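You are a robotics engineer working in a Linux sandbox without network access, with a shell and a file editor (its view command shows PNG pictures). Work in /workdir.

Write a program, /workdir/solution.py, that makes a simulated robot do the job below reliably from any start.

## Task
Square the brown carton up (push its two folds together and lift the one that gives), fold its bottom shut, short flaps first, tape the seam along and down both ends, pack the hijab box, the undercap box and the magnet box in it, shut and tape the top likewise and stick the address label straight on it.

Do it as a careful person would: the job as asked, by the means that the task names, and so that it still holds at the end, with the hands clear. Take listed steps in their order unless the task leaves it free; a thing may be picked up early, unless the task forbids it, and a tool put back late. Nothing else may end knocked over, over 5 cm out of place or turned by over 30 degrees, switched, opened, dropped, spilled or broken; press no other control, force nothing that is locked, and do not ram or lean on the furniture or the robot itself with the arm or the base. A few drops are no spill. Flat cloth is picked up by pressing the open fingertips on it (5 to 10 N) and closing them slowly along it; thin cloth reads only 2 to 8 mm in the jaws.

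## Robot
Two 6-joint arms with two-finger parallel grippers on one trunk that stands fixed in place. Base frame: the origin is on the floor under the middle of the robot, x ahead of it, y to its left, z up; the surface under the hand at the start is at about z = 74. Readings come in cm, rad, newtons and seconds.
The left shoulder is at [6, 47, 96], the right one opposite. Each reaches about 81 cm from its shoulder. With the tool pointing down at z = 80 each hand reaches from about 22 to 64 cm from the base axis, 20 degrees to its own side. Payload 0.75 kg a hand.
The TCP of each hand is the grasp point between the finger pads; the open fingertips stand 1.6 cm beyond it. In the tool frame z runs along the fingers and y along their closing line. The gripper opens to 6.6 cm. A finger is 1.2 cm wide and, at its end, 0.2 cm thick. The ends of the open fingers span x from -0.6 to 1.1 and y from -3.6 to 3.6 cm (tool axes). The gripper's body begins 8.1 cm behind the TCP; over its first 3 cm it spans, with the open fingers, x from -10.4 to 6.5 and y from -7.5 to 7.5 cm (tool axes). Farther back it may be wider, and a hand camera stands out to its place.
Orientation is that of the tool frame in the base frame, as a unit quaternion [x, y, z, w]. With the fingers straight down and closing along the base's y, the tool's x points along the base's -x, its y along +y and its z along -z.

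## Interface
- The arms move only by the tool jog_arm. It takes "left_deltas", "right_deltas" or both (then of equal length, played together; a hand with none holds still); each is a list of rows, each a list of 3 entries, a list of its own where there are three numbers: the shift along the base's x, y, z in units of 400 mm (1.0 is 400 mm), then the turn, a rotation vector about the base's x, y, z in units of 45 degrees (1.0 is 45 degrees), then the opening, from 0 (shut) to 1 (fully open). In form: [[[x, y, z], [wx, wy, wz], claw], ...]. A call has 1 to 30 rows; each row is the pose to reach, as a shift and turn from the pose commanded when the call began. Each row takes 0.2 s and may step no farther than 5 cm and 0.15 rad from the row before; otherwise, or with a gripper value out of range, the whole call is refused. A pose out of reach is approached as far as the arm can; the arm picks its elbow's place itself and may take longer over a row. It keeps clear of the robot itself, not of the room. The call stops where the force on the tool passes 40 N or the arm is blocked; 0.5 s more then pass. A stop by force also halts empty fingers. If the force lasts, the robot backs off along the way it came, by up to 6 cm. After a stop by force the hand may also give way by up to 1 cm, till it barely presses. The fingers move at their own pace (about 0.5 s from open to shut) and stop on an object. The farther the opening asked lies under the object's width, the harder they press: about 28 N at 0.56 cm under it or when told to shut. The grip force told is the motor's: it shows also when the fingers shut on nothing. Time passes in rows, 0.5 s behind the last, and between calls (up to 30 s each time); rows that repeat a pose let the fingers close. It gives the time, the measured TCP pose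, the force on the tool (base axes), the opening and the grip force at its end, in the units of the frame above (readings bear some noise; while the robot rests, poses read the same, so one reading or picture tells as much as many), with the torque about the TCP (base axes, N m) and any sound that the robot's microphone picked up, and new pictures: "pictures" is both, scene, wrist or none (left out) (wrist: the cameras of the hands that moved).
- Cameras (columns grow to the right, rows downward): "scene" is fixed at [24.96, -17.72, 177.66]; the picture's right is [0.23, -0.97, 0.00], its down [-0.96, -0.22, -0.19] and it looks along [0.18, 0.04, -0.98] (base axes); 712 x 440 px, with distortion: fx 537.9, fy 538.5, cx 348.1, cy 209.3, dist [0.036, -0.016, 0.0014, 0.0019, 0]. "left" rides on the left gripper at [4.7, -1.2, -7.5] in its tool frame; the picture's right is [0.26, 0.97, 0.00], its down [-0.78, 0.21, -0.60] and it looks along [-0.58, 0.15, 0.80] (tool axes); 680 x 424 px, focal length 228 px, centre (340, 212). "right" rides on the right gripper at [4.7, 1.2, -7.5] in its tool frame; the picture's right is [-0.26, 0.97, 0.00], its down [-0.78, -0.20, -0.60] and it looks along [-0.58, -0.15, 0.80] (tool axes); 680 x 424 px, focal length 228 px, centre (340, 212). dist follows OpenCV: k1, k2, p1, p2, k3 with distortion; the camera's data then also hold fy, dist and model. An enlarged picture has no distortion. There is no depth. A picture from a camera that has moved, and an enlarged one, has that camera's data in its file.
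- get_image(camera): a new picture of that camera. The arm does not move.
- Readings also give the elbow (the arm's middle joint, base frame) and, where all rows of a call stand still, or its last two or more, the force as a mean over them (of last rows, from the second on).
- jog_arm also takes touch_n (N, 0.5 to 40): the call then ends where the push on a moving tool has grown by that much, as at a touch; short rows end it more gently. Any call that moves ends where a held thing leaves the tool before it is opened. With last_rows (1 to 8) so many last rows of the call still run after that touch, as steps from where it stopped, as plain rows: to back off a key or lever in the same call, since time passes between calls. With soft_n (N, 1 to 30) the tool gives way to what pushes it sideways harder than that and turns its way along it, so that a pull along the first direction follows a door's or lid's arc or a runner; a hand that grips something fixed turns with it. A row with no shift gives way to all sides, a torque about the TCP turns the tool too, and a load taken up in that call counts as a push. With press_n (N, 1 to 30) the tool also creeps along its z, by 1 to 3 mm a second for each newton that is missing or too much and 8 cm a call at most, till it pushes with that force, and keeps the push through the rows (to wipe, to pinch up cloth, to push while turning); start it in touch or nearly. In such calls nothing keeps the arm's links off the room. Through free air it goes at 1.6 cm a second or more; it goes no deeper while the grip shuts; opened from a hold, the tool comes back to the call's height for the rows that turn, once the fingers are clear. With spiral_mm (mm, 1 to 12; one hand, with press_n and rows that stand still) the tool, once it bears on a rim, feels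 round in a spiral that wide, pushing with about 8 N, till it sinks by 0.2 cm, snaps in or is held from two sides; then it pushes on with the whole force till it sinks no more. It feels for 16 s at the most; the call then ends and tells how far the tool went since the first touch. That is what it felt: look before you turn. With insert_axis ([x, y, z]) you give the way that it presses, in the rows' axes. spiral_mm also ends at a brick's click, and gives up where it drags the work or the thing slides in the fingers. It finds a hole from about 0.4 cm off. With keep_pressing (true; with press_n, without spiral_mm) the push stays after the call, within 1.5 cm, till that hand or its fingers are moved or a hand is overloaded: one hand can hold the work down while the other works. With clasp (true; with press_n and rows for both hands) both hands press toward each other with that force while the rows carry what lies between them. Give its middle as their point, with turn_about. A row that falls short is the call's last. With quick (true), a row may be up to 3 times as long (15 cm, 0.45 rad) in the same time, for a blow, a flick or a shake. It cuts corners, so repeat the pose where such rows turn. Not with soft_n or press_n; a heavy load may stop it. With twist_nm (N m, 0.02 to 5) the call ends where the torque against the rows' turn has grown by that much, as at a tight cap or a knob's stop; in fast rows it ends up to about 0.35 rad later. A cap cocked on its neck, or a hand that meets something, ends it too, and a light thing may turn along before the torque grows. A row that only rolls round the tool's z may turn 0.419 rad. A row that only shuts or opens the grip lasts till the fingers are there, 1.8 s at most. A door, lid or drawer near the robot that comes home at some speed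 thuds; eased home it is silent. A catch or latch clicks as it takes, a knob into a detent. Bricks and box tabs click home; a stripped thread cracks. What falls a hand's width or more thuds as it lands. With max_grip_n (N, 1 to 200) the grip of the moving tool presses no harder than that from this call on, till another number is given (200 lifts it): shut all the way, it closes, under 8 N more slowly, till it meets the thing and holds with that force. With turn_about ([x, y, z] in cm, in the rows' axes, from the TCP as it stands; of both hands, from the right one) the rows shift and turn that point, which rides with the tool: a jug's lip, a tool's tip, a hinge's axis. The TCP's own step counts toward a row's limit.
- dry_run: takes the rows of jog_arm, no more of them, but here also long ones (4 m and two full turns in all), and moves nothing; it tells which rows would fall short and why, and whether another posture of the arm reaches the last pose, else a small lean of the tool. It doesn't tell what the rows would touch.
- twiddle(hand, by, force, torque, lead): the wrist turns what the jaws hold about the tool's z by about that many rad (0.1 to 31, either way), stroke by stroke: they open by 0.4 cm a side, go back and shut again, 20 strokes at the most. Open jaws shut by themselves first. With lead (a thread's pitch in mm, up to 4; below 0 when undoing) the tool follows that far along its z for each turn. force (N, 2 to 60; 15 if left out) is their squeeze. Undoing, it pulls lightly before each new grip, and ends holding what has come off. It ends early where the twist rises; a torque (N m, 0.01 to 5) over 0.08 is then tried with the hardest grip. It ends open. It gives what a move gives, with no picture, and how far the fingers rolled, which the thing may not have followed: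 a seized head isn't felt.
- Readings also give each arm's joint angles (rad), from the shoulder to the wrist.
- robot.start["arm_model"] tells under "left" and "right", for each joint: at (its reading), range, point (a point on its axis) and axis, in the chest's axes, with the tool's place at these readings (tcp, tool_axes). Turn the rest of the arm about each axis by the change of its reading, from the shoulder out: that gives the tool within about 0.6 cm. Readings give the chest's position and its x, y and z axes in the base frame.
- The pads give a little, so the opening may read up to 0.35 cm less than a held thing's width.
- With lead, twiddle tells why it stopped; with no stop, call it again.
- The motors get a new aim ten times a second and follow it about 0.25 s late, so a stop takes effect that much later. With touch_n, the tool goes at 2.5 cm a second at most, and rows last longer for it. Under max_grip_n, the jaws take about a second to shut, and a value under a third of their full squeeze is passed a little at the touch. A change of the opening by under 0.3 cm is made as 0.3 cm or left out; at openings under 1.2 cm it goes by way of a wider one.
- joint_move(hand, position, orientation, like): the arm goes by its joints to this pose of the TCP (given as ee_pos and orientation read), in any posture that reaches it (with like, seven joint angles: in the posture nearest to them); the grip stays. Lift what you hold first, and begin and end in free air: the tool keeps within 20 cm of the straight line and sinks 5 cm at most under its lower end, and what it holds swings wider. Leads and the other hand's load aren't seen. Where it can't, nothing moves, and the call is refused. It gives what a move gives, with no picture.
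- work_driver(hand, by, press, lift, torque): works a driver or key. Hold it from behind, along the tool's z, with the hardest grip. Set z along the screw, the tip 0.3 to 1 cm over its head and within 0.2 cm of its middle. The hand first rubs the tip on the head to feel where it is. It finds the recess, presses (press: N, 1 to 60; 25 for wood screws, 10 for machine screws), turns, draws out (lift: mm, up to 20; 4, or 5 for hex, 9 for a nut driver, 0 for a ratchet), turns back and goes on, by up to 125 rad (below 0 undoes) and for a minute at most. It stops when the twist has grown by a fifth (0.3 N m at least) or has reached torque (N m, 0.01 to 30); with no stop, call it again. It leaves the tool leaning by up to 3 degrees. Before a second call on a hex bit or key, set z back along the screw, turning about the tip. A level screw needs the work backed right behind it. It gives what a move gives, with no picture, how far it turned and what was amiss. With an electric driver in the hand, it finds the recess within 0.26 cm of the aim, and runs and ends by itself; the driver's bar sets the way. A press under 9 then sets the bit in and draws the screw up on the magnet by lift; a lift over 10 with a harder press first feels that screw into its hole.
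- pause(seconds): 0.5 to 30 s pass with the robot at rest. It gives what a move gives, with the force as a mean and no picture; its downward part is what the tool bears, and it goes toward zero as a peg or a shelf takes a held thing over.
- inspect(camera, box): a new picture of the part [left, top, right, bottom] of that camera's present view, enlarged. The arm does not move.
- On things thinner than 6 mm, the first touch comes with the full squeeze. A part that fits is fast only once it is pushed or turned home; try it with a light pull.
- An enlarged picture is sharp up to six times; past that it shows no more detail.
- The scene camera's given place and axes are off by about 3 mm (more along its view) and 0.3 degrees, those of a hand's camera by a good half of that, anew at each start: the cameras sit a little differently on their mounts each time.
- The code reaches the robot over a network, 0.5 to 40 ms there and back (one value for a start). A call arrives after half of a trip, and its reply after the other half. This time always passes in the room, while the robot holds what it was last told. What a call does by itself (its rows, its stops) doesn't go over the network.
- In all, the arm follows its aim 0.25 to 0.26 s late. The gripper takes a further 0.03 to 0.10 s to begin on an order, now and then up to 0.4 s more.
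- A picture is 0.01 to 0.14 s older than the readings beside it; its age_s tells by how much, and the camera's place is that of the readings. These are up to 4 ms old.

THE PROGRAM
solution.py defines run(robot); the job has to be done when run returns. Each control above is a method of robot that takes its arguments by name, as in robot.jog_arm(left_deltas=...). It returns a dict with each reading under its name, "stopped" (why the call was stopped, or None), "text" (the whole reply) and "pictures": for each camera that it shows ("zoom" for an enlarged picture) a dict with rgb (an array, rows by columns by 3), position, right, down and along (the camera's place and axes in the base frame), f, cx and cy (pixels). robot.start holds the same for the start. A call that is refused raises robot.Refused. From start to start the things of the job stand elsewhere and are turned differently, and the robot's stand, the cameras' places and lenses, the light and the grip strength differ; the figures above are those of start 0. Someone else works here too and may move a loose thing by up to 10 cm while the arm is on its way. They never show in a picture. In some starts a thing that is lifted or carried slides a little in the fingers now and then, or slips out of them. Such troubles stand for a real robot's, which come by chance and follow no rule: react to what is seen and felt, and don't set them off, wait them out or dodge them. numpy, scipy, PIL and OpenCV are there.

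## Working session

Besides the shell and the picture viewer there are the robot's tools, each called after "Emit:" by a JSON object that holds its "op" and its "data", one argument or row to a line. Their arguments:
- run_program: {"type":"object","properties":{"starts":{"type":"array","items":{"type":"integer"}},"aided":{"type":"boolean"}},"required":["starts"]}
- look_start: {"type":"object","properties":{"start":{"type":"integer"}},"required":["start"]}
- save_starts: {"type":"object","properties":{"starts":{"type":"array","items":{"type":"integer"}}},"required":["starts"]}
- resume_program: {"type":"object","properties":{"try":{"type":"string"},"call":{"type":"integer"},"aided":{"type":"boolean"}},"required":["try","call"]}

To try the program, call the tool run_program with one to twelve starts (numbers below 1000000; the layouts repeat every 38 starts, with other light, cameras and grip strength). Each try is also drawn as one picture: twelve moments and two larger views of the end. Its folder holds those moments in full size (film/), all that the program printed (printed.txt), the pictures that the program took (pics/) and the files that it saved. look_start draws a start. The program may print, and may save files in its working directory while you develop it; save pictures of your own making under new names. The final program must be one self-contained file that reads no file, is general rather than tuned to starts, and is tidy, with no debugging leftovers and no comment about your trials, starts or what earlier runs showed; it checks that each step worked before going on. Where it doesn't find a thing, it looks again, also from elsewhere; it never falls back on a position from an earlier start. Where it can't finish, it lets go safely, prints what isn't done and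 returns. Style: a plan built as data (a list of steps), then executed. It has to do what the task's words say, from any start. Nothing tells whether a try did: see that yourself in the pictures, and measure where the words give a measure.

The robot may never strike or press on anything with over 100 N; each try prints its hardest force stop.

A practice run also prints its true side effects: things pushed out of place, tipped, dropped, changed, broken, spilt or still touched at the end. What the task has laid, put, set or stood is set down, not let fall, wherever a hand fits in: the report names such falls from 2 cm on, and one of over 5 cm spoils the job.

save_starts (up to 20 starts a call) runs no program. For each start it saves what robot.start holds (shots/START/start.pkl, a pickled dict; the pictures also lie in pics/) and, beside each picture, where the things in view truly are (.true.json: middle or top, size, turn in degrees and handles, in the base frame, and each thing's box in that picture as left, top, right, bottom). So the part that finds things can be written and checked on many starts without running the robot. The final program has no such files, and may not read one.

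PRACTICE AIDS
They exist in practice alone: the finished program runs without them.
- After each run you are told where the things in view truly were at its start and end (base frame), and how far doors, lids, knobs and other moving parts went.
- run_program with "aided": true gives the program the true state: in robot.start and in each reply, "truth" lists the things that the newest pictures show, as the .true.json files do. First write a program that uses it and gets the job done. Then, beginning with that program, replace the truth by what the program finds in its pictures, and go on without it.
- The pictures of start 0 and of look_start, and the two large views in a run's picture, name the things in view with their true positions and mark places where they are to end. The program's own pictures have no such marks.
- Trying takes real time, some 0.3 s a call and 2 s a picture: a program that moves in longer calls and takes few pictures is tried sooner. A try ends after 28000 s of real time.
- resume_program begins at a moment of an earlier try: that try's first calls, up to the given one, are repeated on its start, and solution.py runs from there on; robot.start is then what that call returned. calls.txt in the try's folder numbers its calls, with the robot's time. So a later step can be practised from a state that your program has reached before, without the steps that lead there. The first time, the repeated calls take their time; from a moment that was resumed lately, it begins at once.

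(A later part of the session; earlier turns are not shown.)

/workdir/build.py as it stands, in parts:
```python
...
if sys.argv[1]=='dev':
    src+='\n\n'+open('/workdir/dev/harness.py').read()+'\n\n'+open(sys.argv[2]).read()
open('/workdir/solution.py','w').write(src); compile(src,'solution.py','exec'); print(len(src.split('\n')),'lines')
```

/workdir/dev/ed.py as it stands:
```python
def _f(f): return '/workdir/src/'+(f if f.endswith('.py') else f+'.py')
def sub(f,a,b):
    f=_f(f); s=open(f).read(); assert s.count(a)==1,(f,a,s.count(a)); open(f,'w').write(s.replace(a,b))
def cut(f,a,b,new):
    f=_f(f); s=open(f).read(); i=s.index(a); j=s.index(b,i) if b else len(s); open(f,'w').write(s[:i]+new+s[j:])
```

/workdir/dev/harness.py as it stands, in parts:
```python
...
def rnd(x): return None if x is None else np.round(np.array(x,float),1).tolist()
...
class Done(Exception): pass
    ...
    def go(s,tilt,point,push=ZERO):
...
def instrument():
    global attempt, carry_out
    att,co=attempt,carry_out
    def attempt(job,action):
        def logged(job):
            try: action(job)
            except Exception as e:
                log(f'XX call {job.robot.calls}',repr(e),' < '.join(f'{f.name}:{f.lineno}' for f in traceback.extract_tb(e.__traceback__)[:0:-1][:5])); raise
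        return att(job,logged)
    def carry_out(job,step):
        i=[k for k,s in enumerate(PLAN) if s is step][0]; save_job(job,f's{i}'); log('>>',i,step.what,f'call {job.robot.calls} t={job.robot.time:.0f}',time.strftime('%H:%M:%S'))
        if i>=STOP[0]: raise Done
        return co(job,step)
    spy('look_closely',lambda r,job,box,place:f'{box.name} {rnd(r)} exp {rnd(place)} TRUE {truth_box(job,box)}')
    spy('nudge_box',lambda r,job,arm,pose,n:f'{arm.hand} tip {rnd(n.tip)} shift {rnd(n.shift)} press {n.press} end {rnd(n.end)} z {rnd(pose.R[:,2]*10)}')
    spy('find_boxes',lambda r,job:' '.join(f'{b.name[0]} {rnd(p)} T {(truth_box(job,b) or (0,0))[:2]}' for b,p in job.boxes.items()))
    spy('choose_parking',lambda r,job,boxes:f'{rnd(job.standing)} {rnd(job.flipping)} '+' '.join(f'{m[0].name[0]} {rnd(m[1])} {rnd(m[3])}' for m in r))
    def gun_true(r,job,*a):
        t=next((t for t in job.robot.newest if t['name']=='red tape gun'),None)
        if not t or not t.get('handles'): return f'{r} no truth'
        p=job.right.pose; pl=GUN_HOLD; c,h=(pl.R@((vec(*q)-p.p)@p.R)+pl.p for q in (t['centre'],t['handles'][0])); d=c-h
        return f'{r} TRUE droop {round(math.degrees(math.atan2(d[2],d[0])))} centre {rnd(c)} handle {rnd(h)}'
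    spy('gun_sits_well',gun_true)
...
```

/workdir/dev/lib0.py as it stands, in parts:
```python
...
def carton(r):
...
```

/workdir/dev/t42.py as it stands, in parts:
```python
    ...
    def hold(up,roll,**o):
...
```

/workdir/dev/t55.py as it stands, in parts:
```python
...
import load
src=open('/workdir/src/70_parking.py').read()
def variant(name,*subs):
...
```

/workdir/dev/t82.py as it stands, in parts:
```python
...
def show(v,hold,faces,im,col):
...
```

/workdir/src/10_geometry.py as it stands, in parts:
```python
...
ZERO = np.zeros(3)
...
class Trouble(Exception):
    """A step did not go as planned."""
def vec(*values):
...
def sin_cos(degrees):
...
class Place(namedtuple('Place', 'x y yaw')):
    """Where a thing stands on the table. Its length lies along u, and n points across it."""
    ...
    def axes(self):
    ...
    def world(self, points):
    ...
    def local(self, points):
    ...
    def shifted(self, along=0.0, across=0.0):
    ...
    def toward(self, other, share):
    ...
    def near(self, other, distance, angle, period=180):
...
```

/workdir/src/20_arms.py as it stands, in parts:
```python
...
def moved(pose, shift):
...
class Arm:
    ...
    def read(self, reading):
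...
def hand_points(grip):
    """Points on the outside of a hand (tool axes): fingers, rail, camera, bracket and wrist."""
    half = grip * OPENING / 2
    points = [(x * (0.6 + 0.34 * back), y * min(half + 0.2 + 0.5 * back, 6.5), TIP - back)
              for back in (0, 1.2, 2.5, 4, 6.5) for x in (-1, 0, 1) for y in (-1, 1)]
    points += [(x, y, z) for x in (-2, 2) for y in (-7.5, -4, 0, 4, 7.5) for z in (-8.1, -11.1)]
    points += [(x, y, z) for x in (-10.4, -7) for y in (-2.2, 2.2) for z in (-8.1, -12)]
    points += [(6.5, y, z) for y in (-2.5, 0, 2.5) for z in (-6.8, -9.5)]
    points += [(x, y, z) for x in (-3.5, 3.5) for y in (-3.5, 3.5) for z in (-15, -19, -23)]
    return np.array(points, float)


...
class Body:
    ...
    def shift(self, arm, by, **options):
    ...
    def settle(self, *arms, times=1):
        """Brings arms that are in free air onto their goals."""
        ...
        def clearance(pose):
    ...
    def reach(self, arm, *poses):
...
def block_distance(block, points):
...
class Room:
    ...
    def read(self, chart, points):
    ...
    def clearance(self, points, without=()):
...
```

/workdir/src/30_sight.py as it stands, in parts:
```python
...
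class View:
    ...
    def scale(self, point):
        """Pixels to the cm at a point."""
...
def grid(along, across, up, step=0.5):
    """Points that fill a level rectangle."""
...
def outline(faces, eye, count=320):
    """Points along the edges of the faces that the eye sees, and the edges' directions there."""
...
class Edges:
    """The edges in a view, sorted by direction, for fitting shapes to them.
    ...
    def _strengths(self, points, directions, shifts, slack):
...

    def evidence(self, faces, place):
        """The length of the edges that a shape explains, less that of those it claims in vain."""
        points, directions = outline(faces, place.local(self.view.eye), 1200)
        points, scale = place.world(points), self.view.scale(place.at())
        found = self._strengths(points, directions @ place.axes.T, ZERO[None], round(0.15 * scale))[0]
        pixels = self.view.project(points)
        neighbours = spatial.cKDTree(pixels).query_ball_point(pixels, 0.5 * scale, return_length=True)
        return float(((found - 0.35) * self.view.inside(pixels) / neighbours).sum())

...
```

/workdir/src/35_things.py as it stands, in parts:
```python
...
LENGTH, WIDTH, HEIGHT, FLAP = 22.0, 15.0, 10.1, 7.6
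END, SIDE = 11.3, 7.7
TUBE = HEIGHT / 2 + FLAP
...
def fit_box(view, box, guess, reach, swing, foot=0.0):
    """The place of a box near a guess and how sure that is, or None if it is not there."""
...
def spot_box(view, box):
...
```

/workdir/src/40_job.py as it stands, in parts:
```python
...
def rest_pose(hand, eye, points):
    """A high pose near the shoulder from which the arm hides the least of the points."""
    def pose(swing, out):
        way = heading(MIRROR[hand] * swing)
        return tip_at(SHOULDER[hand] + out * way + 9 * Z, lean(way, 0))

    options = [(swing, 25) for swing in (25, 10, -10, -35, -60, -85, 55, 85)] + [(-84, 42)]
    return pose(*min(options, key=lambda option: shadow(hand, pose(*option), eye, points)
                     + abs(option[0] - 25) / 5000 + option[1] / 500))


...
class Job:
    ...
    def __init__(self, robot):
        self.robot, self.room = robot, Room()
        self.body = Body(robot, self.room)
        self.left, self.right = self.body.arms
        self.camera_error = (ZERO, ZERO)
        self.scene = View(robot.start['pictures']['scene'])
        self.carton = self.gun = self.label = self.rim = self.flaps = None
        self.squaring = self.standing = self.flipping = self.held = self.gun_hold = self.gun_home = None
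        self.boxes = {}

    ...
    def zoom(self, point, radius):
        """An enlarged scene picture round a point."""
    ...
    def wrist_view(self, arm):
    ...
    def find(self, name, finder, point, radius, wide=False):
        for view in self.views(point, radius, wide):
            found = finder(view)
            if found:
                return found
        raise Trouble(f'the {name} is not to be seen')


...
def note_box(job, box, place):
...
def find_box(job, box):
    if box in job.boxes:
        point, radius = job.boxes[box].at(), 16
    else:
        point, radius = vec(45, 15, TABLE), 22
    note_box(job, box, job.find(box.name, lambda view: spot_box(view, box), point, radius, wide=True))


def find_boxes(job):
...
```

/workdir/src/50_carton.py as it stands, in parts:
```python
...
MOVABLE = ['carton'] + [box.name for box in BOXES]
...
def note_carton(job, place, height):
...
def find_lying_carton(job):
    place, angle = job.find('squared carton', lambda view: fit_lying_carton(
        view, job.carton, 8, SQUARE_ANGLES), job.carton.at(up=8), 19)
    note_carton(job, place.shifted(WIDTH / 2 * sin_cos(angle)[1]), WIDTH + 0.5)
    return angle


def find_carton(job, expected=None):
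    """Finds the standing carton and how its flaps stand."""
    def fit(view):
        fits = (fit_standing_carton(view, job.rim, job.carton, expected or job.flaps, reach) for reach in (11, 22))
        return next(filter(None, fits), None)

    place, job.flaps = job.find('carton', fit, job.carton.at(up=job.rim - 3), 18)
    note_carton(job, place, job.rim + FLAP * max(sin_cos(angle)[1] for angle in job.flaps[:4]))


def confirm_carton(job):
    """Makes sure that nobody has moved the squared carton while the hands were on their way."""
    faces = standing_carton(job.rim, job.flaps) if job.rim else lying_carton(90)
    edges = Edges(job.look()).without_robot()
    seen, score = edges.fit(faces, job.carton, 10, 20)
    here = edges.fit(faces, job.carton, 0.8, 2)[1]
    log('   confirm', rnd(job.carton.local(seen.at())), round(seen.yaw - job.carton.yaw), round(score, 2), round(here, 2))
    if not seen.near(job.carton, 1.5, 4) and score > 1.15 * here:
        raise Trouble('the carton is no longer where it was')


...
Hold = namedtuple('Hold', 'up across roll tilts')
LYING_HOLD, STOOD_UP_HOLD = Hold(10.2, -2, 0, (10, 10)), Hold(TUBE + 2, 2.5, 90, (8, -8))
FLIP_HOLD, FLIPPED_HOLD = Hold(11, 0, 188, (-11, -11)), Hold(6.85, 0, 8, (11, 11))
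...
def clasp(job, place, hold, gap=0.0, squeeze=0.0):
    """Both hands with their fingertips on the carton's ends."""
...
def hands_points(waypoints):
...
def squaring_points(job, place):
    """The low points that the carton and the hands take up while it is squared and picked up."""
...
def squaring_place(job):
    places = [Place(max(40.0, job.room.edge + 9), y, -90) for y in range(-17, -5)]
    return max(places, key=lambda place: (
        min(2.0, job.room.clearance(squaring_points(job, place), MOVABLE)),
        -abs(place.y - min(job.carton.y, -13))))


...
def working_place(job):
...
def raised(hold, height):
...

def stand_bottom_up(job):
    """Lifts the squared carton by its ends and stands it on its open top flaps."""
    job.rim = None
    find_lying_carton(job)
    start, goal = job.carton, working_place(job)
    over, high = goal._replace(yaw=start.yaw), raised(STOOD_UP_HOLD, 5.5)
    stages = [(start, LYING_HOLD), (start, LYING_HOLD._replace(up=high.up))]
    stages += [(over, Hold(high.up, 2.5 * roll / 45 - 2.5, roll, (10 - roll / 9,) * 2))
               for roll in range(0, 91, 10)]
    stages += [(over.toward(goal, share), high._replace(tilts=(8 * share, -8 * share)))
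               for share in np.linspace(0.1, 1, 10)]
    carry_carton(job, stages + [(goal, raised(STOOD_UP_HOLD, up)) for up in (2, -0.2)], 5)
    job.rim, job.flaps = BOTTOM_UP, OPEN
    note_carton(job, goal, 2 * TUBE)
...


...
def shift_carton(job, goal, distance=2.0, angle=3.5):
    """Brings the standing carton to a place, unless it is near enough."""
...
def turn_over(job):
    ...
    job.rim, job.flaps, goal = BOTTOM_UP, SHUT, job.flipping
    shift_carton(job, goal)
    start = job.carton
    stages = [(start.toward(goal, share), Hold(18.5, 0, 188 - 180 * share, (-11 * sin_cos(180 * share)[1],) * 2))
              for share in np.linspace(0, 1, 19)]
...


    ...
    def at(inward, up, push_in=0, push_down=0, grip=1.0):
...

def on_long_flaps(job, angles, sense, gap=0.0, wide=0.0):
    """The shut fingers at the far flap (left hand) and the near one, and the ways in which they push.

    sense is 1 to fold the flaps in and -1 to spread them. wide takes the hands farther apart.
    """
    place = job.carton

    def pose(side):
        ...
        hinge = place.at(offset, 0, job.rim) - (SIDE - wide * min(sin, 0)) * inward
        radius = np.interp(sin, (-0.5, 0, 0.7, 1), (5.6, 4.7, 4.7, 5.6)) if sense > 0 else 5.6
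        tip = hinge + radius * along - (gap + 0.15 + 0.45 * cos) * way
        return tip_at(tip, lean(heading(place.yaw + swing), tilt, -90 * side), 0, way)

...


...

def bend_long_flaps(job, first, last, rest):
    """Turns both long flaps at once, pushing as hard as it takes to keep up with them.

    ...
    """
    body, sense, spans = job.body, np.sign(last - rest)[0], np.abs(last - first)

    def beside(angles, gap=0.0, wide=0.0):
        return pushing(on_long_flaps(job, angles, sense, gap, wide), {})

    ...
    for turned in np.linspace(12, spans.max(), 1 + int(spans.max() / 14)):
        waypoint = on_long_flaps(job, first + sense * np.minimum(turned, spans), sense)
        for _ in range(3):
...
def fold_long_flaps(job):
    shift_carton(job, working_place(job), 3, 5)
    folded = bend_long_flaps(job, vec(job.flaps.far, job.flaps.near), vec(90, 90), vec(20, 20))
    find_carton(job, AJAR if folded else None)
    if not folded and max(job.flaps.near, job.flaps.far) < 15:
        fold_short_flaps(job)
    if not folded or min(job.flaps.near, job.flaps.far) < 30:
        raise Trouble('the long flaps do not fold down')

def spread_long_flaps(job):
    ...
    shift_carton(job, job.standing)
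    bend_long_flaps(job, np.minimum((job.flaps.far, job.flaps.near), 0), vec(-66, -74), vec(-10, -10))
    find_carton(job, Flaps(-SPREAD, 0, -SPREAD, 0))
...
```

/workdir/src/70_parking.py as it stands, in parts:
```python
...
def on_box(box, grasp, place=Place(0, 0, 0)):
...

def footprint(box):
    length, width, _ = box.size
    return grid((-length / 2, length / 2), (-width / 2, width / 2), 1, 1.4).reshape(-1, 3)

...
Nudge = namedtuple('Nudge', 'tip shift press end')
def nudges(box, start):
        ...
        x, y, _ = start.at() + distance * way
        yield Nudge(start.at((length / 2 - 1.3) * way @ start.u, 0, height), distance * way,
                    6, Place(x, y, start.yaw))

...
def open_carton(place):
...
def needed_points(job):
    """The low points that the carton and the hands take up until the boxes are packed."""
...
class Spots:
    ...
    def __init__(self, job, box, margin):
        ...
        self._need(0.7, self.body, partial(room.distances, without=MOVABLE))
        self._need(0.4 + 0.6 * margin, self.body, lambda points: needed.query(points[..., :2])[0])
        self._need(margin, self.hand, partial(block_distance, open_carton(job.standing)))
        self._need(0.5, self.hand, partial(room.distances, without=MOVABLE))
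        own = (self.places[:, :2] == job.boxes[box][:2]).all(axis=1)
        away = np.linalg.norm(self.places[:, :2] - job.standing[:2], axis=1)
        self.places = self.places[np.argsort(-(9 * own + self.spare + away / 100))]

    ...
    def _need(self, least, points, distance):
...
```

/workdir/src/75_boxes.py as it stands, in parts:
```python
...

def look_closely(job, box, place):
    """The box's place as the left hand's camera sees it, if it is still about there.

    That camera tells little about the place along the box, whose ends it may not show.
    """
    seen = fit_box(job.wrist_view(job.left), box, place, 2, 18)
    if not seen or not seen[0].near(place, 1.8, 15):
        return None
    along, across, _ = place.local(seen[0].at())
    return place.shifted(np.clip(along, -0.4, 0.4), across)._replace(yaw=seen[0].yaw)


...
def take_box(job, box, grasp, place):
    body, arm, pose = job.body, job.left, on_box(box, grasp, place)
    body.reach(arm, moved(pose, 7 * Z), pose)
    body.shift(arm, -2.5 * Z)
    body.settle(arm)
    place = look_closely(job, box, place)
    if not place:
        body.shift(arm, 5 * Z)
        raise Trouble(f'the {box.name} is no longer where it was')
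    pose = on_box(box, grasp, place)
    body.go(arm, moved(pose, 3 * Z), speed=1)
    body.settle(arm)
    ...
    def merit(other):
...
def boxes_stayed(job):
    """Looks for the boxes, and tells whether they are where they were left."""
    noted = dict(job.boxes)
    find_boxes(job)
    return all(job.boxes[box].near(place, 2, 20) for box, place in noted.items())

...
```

```bash
cd /workdir/dev; python - <<'E'
from ed import *
# rest pose
sub('40_job',"+ [(-84, 42)]","+ [(83, 44)]")
sub('40_job',"""        self.carton = self.gun = self.label = self.rim = self.flaps = None
""","""        self.found_in = self.carton_view = None
        self.carton = self.gun = self.label = self.rim = self.flaps = None
""")
sub('40_job',"""            if found:
                return found
        raise Trouble(f'the {name} is not to be seen')""","""            if found:
                self.found_in = view
                return found
        raise Trouble(f'the {name} is not to be seen')""")
sub('40_job',"""    note_box(job, box, job.find(box.name, lambda view: spot_box(view, box), point, radius, wide=True))
""","""    place = job.find(box.name, lambda view: spot_box(view, box), point, radius, wide=True)
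    closer = fit_box(job.zoom(place.at(up=2), 9), box, place, 2, 90)
    note_box(job, box, closer[0] if closer else place)
""")
# novelty
sub('30_sight',"""    def evidence(self, faces, place):""","""    def novelty(self, earlier, faces, place):
        \"\"\"The share of a shape's outline that shows here and did not show among the earlier edges.\"\"\"
        points, directions = outline(faces, place.local(self.view.eye))
        now, then = (edges._strengths(place.world(points), directions @ place.axes.T, ZERO[None],
                                      round(slack * edges.view.scale(place.at())))
                     for edges, slack in ((self, 0.2), (earlier, 0.3)))
        return float(np.maximum(now - then, 0).mean())

    def evidence(self, faces, place):""")
sub('50_carton',"""    note_carton(job, place.shifted(WIDTH / 2 * sin_cos(angle)[1]), WIDTH + 0.5)
""","""    note_carton(job, place.shifted(WIDTH / 2 * sin_cos(angle)[1]), WIDTH + 0.5)
    job.carton_view = job.found_in
""")
sub('50_carton',"""for angle in job.flaps[:4]))

""","""for angle in job.flaps[:4]))
    job.carton_view = job.found_in

""")
sub('50_carton',"""    if not seen.near(job.carton, 1.5, 4) and score > 1.15 * here:
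""","""    if (not seen.near(job.carton, 1.5, 4) and score > 1.12 * here
            and edges.novelty(Edges(job.carton_view), faces, seen) > 0.06):
""")
# squaring place
sub('50_carton',"""    places = [Place(max(40.0, job.room.edge + 9), y, -90) for y in range(-17, -5)]
    return max(places, key=lambda place: (
        min(2.0, job.room.clearance(squaring_points(job, place), MOVABLE)),
        -abs(place.y - min(job.carton.y, -13))))
""","""    def merit(place):
        room = job.room.clearance(squaring_points(job, place), MOVABLE)
        return min(1.0, room), place.x, min(2.0, room), -abs(place.y - min(job.carton.y, -13))

    return max((Place(max(x, job.room.edge + 9), y, -90) for x in (40, 38, 36) for y in range(-17, -5)),
               key=merit)
""")
# stand up
sub('50_carton',"""def stand_bottom_up(job):
    \"\"\"Lifts the squared carton by its ends and stands it on its open top flaps.\"\"\"
    job.rim = None
    find_lying_carton(job)
    start, goal = job.carton, working_place(job)
    over, high = goal._replace(yaw=start.yaw), raised(STOOD_UP_HOLD, 5.5)
""","""def place_to_clasp(job, hold, planned):
    \"\"\"The carton's place, or one a little nearer to the planned one if the hands need that room.\"\"\"
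    across = np.clip(job.carton.local(planned.at())[1], -1, 1)
    yaw = job.carton.yaw + np.clip(planned.yaw - job.carton.yaw, -5, 5)
    nearer = job.carton.shifted(0, across)._replace(yaw=yaw)
    return max((job.carton.toward(nearer, share) for share in (0, 0.5, 1)), key=lambda place: min(
        1.0, job.room.clearance(hands_points([clasp(job, place, hold, gap) for gap in (0, 2, 4)]), ['carton'])))


def rolling_hold(job, place):
    \"\"\"A hold high enough for the carton's outer edge to swing clear of all things as it is stood up.\"\"\"
    radius = math.hypot(TUBE - LYING_HOLD.across, LYING_HOLD.up)
    arc = vec(*((along, radius * cos - 1, -radius * sin) for along in np.linspace(-END, END, 9)
                for sin, cos in map(sin_cos, range(30, 101, 7))))
    return max((raised(STOOD_UP_HOLD, height) for height in (5.5, 7.5, 9.5, 12)), key=lambda hold: min(
        1.5, job.room.clearance(place.world(arc + hold.up * Z), ['carton'])))


def stand_bottom_up(job):
    \"\"\"Lifts the squared carton by its ends and stands it on its open top flaps.\"\"\"
    job.rim = None
    find_lying_carton(job)
    start, goal = place_to_clasp(job, LYING_HOLD, job.squaring), working_place(job)
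    over = goal._replace(yaw=start.yaw)
    high = rolling_hold(job, over)
""")
sub('50_carton',"""    shift_carton(job, goal)
    start = job.carton
    stages = [(start.toward(goal, share), Hold(18.5""","""    shift_carton(job, goal)
    start = place_to_clasp(job, FLIP_HOLD, goal)
    stages = [(start.toward(goal, share), Hold(18.5""")
# long flaps with a backing hand
sub('50_carton',"""def on_long_flaps(job, angles, sense, gap=0.0, wide=0.0):""","""def on_long_flaps(job, angles, sense, backing, gap=0.0, wide=0.0):""")
sub('50_carton',"""    sense is 1 to fold the flaps in and -1 to spread them. wide takes the hands farther apart.
""","""    sense is 1 to fold the flaps in and -1 to spread them. wide takes the hands farther apart.
    A hand that is backing stays at the wall under its flap.
""")
sub('50_carton',"""if sense > 0 else 5.6
""","""if sense > 0 else 5.6
        radius = -1.5 if backing[int(side < 0)] else radius
""")
sub('50_carton',"""def bend_long_flaps(job, first, last, rest):""","""def bend_long_flaps(job, first, last, rest, backing=(False, False)):""")
sub('50_carton',"""    body, sense, spans = job.body, np.sign(last - rest)[0], np.abs(last - first)
""","""    first, last, rest = (np.where(backing, 0, angles) for angles in (first, last, rest))
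    body, sense, spans = job.body, np.sign(sum(last - rest)), np.abs(last - first)
""")
sub('50_carton',"on_long_flaps(job, angles, sense, gap, wide), {})","on_long_flaps(job, angles, sense, backing, gap, wide), {})")
sub('50_carton',"first + sense * np.minimum(turned, spans), sense)","first + sense * np.minimum(turned, spans), sense, backing)")
sub('50_carton',"""    shift_carton(job, working_place(job), 3, 5)
    folded = bend_long_flaps(job, vec(job.flaps.far, job.flaps.near), vec(90, 90), vec(20, 20))
""","""    \"\"\"Folds both long flaps in, each hand backing the other's push. Of uneven flaps, folds the higher.\"\"\"
    shift_carton(job, working_place(job), 3, 5)
    angles = vec(job.flaps.far, job.flaps.near)
    folded = bend_long_flaps(job, angles, 90, 20, angles > max(angles.min(), 0) + 15)
""")
sub('50_carton',"min(job.flaps.near, job.flaps.far) < 30:","min(job.flaps.near, job.flaps.far) < 35:")
sub('50_carton',"vec(-66, -74), vec(-10, -10))","(-66, -74), -10)")
# parking
sub('70_parking',"""def footprint(box):
    length, width, _ = box.size
    return grid((-length / 2, length / 2), (-width / 2, width / 2), 1, 1.4).reshape(-1, 3)""","""def footprint(box, step=1.4):
    length, width, _ = box.size
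    return grid((-length / 2, length / 2), (-width / 2, width / 2), 1, step).reshape(-1, 3)""")
sub('70_parking',"""        self._need(0.4 + 0.6 * margin, self.body, lambda points: needed.query(points[..., :2])[0])
        self._need(margin, self.hand, partial(block_distance, open_carton(job.standing)))
        self._need(0.5, self.hand, partial(room.distances, without=MOVABLE))
""","""        self._need(margin, self.hand, partial(block_distance, open_carton(job.standing)))
        self._need(0.5, self.hand, partial(room.distances, without=MOVABLE))
        self._need(0.6 + 0.6 * margin, Place(0, 0, 0).world(footprint(box, 0.7)),
                   lambda points: needed.query(points[..., :2], distance_upper_bound=3)[0])
""")
sub('70_parking',"""        yield Nudge(start.at((length / 2 - 1.3) * way @ start.u, 0, height), distance * way,
                    6, Place(x, y, start.yaw))""","""        # Borne on too near its leading edge, the box would tip over it.
        lead = (vec(length, width) / 2 - 0.9 * height) * (way @ start.axes)[:2]
        yield Nudge(start.at(*lead, height), distance * way, 6, Place(x, y, start.yaw))""")
sub('20_arms',"for x in (-10.4, -7) for y in (-2.2, 2.2) for z in (-8.1, -12)]","for x in (-10.4, -7) for y in (-2.2, 0, 2.2) for z in (-8.1, -10, -12)]")
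sub('75_boxes',"""    noted = dict(job.boxes)
    find_boxes(job)
    return all(job.boxes[box].near(place, 2, 20) for box, place in noted.items())""","""    noted, needed = dict(job.boxes), needed_points(job)
    find_boxes(job)
    return all(job.boxes[box].near(place, 2, 20) and block_distance(job.room.blocks[box.name], needed).min() > 0.2
               for box, place in noted.items())""")
sub('75_boxes',"whether they are where they were left.","whether they are where they were left, out of the way.")
sub('75_boxes',"""def look_closely(job, box, place):
    \"\"\"The box's place as the left hand's camera sees it, if it is still about there.

    That camera tells little about the place along the box, whose ends it may not show.
    \"\"\"
    seen = fit_box(job.wrist_view(job.left), box, place, 2, 18)
    if not seen or not seen[0].near(place, 1.8, 15):
        return None
    along, across, _ = place.local(seen[0].at())
    return place.shifted(np.clip(along, -0.4, 0.4), across)._replace(yaw=seen[0].yaw)
""","""def look_closely(job, box, place, doubt):
    \"\"\"The box's place as the left hand's camera sees it, if it is still about there.

    That camera tells the place along the box, whose ends it sees at a slant, only within a doubt.
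    \"\"\"
    seen = fit_box(job.wrist_view(job.left), box, place, doubt, 18)
    if not seen:
        return None
    along, across, _ = place.local(seen[0].at())
    if abs(along) > doubt or not seen[0].near(place.shifted(along), 1.8, 15):
        return None
    return place.shifted(np.clip(along, -0.4, 0.4), across)._replace(yaw=seen[0].yaw)


def hover_over(job, box, grasp, place):
    \"\"\"Brings the open left hand over a box. Gives the box's place as the hand sees it.\"\"\"
    body, arm, pose = job.body, job.left, on_box(box, grasp, place)
    for doubt in (1.8, 4):
        body.reach(arm, moved(pose, 7 * Z), pose)
        body.shift(arm, -2.5 * Z)
        body.settle(arm)
        seen = look_closely(job, box, place, doubt)
        if seen:
            return seen
        body.shift(arm, 5 * Z)
        find_box(job, box)
        if not job.boxes[box].near(place, 0.8, 6):
            break
    raise Trouble(f'the {box.name} is no longer where it was')
""")
sub('75_boxes',"""    body, arm, pose = job.body, job.left, on_box(box, grasp, place)
    body.reach(arm, moved(pose, 7 * Z), pose)
    body.shift(arm, -2.5 * Z)
    body.settle(arm)
    place = look_closely(job, box, place)
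    if not place:
        body.shift(arm, 5 * Z)
        raise Trouble(f'the {box.name} is no longer where it was')
    pose = on_box(box, grasp, place)
    body.go(arm, moved(pose, 3 * Z), speed=1)""","""    body, arm, place = job.body, job.left, hover_over(job, box, grasp, place)
    pose = on_box(box, grasp, place)
    body.go(arm, moved(pose, 3 * Z), speed=1)""")
s=open('harness.py').read().replace("lambda r,job,box,place:f'{box.name} {rnd(r)} exp","lambda r,job,box,place,d:f'{box.name} {rnd(r)} exp"); open('harness.py','w').write(s)
E
cd ..; grep -n 'fingers do not get round' -B12 runs/153_start31/log.txt runs/153_start12/log.txt | grep -E 'look_closely|XX' | cut -c1-200; (timeout 550 python dev/t31.py $(seq 0 2 37) > /tmp/m0.txt 2>&1 & cd dev; timeout 550 python t31.py $(seq 1 2 37) > /tmp/m1.txt 2>&1; wait); sort -n /tmp/m0.txt /tmp/m1.txt | cut -c1-170
```

```text
runs/153_start31/log.txt-128-   look_closely hijab box [45.4, 14.4, -70.6] exp [45.5, 14.3, -69.6] TRUE ([45.4, 14.5, 75.9], 110.0, 0) 0.7s
runs/153_start31/log.txt-130-   look_closely undercap box [48.7, 24.0, -29.7] exp [48.9, 24.1, -31.4] TRUE ([48.6, 24.0, 75.7], -29.0, 0) 1.0s
runs/153_start31/log.txt:131:XX call 428 Trouble('the fingers do not get round the undercap box') take_box:2469 < make_room:2562 < pack:2607
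runs/153_start12/log.txt-6-   look_closely undercap box [36.8, 24.1, -91.7] exp [37.1, 24.5, -92.7] TRUE ([36.9, 24.4, 75.7], -94.0, 0) 0.8s
runs/153_start12/log.txt-8-   look_closely hijab box [35.7, 9.4, -153.9] exp [36.1, 9.5, -156.3] TRUE ([35.5, 9.5, 75.9], 24.0, 0) 1.0s
runs/153_start12/log.txt-10-   look_closely magnet box [45.5, 2.1, -93.3] exp [46.0, 2.5, -95.4] TRUE ([45.6, 2.6, 75.3], -96.0, 0) 1.0s
runs/153_start12/log.txt:11:XX call 127 Trouble('the fingers do not get round the magnet box') take_box:2469 < make_room:2562
 0 sq -17 nudge h [-0.  5.] | -8 -16 of [-10, -13, -16, -7] u0  m15  h28  95.0s
 1 sq -6 | -4 -4 of [-4] h0  u15  m15  7.8s
 2 sq -14 | -4 -10 of [-10, -13, -16, -7, -4] u0  h15  m0  3.7s
 3 sq -16 | -4 -10 of [-10, -13, -16, -7, -4] h0  m0  u28  3.5s
 4 sq -13 | -4 -10 of [-10, -13, -16, -7, -4] h0  m15  4.7s
 5 sq -13 | -4 -10 of [-10, -13, -16, -7, -4] h0  7.8s
 6 sq -17 | -4 -10 of [-10, -13, -16, -7, -4] m0  u15  h0  7.0s
 7 sq -13 | -4 -10 of [-10, -13, -16, -7, -4] h0  u15  3.6s
 8 sq -8 | -4 -7 of [-7, -4] h0  m0  4.3s
 9 sq -13 nudge m [-3.  6.] | -4 -10 of [-10, -13, -16, -7, -4] h0  u0  m0  5.8s
10 sq -11 | -4 -4 of [-4] h0  u15  m0  6.1s
11 sq -13 | -4 -10 of [-10, -13, -16, -7, -4] u0  9.5s
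12 sq -8 nudge m [-9. -3.] | -4 -7 of [-7, -4] u0  h0  m15  49.5s
13 sq -13 | -4 -10 of [-10, -13, -16, -7, -4] h0  u15  m0  3.3s
14 sq -17 | -4 -10 of [-10, -13, -16, -7] h0  m0  u0  2.2s
15 sq -13 nudge u [-7.  2.] nudge u [-5.  4.] | -4 -10 of [-10, -7, -4] h15  u15  m0  8.1s
16 sq -17 nudge h [-1.  8.] | -4 -16 of [-10, -13, -16, -7] u28  m15  h0  23.5s
17 sq -16 | -4 -10 of [-10, -13, -16, -7] h0  u0  3.6s
18 sq -13 | -4 -10 of [-10, -13, -16, -7, -4] h0  u0  8.5s
19 sq -13 | -4 -10 of [-10, -13, -16, -7, -4] h0  u0  4.1s
20 sq -13 | -4 -10 of [-10, -13, -16, -7, -4] h0  m0  u28  4.9s
21 sq -13 | -4 -10 of [-10, -13, -16, -7, -4] u0  m28  h0  3.6s
22 sq -13 | -4 -10 of [-10, -13, -16, -7, -4] h0  u0  6.8s
23 sq -17 | -4 -10 of [-10, -13, -16, -7, -4] h0  u0  m15  2.9s
24 sq -17 | -8 -16 of [-10, -13, -16, -7] h28  u0  m0  21.6s
25 sq -17 | -6 -16 of [-10, -13, -16, -7] m40  h40  u0  55.0s
26 sq -6 | -4 -4 of [-4] h28  u0  4.3s
27 sq -13 | -4 -10 of [-10, -13, -16, -7, -4] h0  7.8s
28 sq -13 | -4 -10 of [-10, -13, -16, -7, -4] u0  m0  h0  5.2s
29 sq -10 | -4 -4 of [-4] h0  u28  10.7s
30 sq -13 | -4 -10 of [-10, -13, -16, -7, -4] h0  5.6s
31 sq -16 nudge h [-1.  5.] | -8 -10 of [-10, -13, -7, -4] u0  h15  m0  27.2s
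32 sq -17 | -4 -10 of [-10, -13, -16, -7, -4] u0  m40  h0  12.4s
33 sq -13 | -4 -10 of [-10, -13, -16, -7, -4] h0  u0  m15  3.2s
34 sq -13 | -4 -10 of [-10, -13, -16, -7, -4] u0  m0  h0  4.9s
35 sq -6 | -8 -10 of [-10, -13, -16] h0  u0  m0  25.2s
36 sq -17 | -4 -10 of [-10, -13, -7, -4] h0  u15  8.6s
37 sq -17 nudge m [-3. -3.] | -4 -10 of [-10, -13, -16] u15  m0  h0  4.7s
```

```bash
cd /workdir; ls; wc -l src/*; cat build.py; cat dev/full.py; cat dev/r6.py; cat sm lg
```

```text
build.py
dev
gl
lg
pics
runs
shots
sm
solution.py
src
src_bak1
src_bak10
src_bak2
src_bak3
src_bak4
src_bak5
src_bak6
src_bak7
src_bak8
src_bak9
start0
v
   119 src/10_geometry.py
   479 src/20_arms.py
   290 src/30_sight.py
   172 src/35_things.py
   293 src/40_job.py
   553 src/50_carton.py
   356 src/60_tape.py
   184 src/70_parking.py
   224 src/75_boxes.py
   126 src/80_label.py
    78 src/90_plan.py
  2874 total
#!/usr/bin/env python3
"""build.py final | dev FILE"""
import sys,glob
src='\n\n'.join(open(f).read().rstrip('\n')+'\n' for f in sorted(glob.glob('/workdir/src/[0-9]*.py')))
if sys.argv[1]=='dev':
    src+='\n\n'+open('/workdir/dev/harness.py').read()+'\n\n'+open(sys.argv[2]).read()
open('/workdir/solution.py','w').write(src); compile(src,'solution.py','exec'); print(len(src.split('\n')),'lines')
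def run(robot):
    job=Job(Proxy(robot)); trace_roller(job,False); go_on(job)
import os
def run(robot):
    run_,idx,*more=open('/workdir/dev/which.txt').read().split(); idx=int(idx)
    job=load_job(robot,run_,f's{idx}'); trace_roller(job,True)
    for a in job.body.arms: a.__dict__.setdefault('told_exactly',False)
    if not more: PLAN[idx]=PLAN[idx]._replace(tries=1)
    go_on(job,idx,int(more[0]) if more else idx+1)
#!/bin/bash
# sm run : compact summary of all starts of a run
for d in /workdir/runs/$1*; do echo "$(basename $d): $(grep -c . $d/log.txt) lines; $(grep '^END' $d/log.txt | cut -c1-80)"; grep -E '^(XX|>>)|!!' $d/log.txt | grep -Ev 'heard: (rip|snap)$' | awk '/^>>/{s=$2" "$(NF-2);next}{print "  [" s "] " $0}' | sed -E "s/; the commanded pose is now the measured one//g; s/ \(the readings are from after the stop\)//g; s/the force on the tool passed its limit at 40 N/F40/g; s/'//g; s/ +/ /g" | cut -c1-${2:-150} | head -${3:-12}; done
#!/bin/bash
# lg [run-prefix] [width] : log of the newest (or named) run
d=$(ls -d /workdir/runs/${1:-}* | tail -1); echo $d; cat $d/log.txt | grep -v "^== saved" | grep -Ev '^ +!! call [0-9]+ +heard: (rip)$' | sed -E "s/; the commanded pose is now the measured one//g; s/ \(the readings are from after the stop\)//g; s/the force on the tool passed its limit at 40 N/F40/g; s/'//g; s/\.0\b//g; s/, / /g; s/fit_standing_carton/stand/; s/fit_lying_carton/lying/; s/fit_flat_carton/flat/; s/ \w+: 0\b//g; s/ [0-9.]+s$//; s/ 0?[0-9]+:[0-9]+:[0-9]+$//" | cut -c1-${2:-170}
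```

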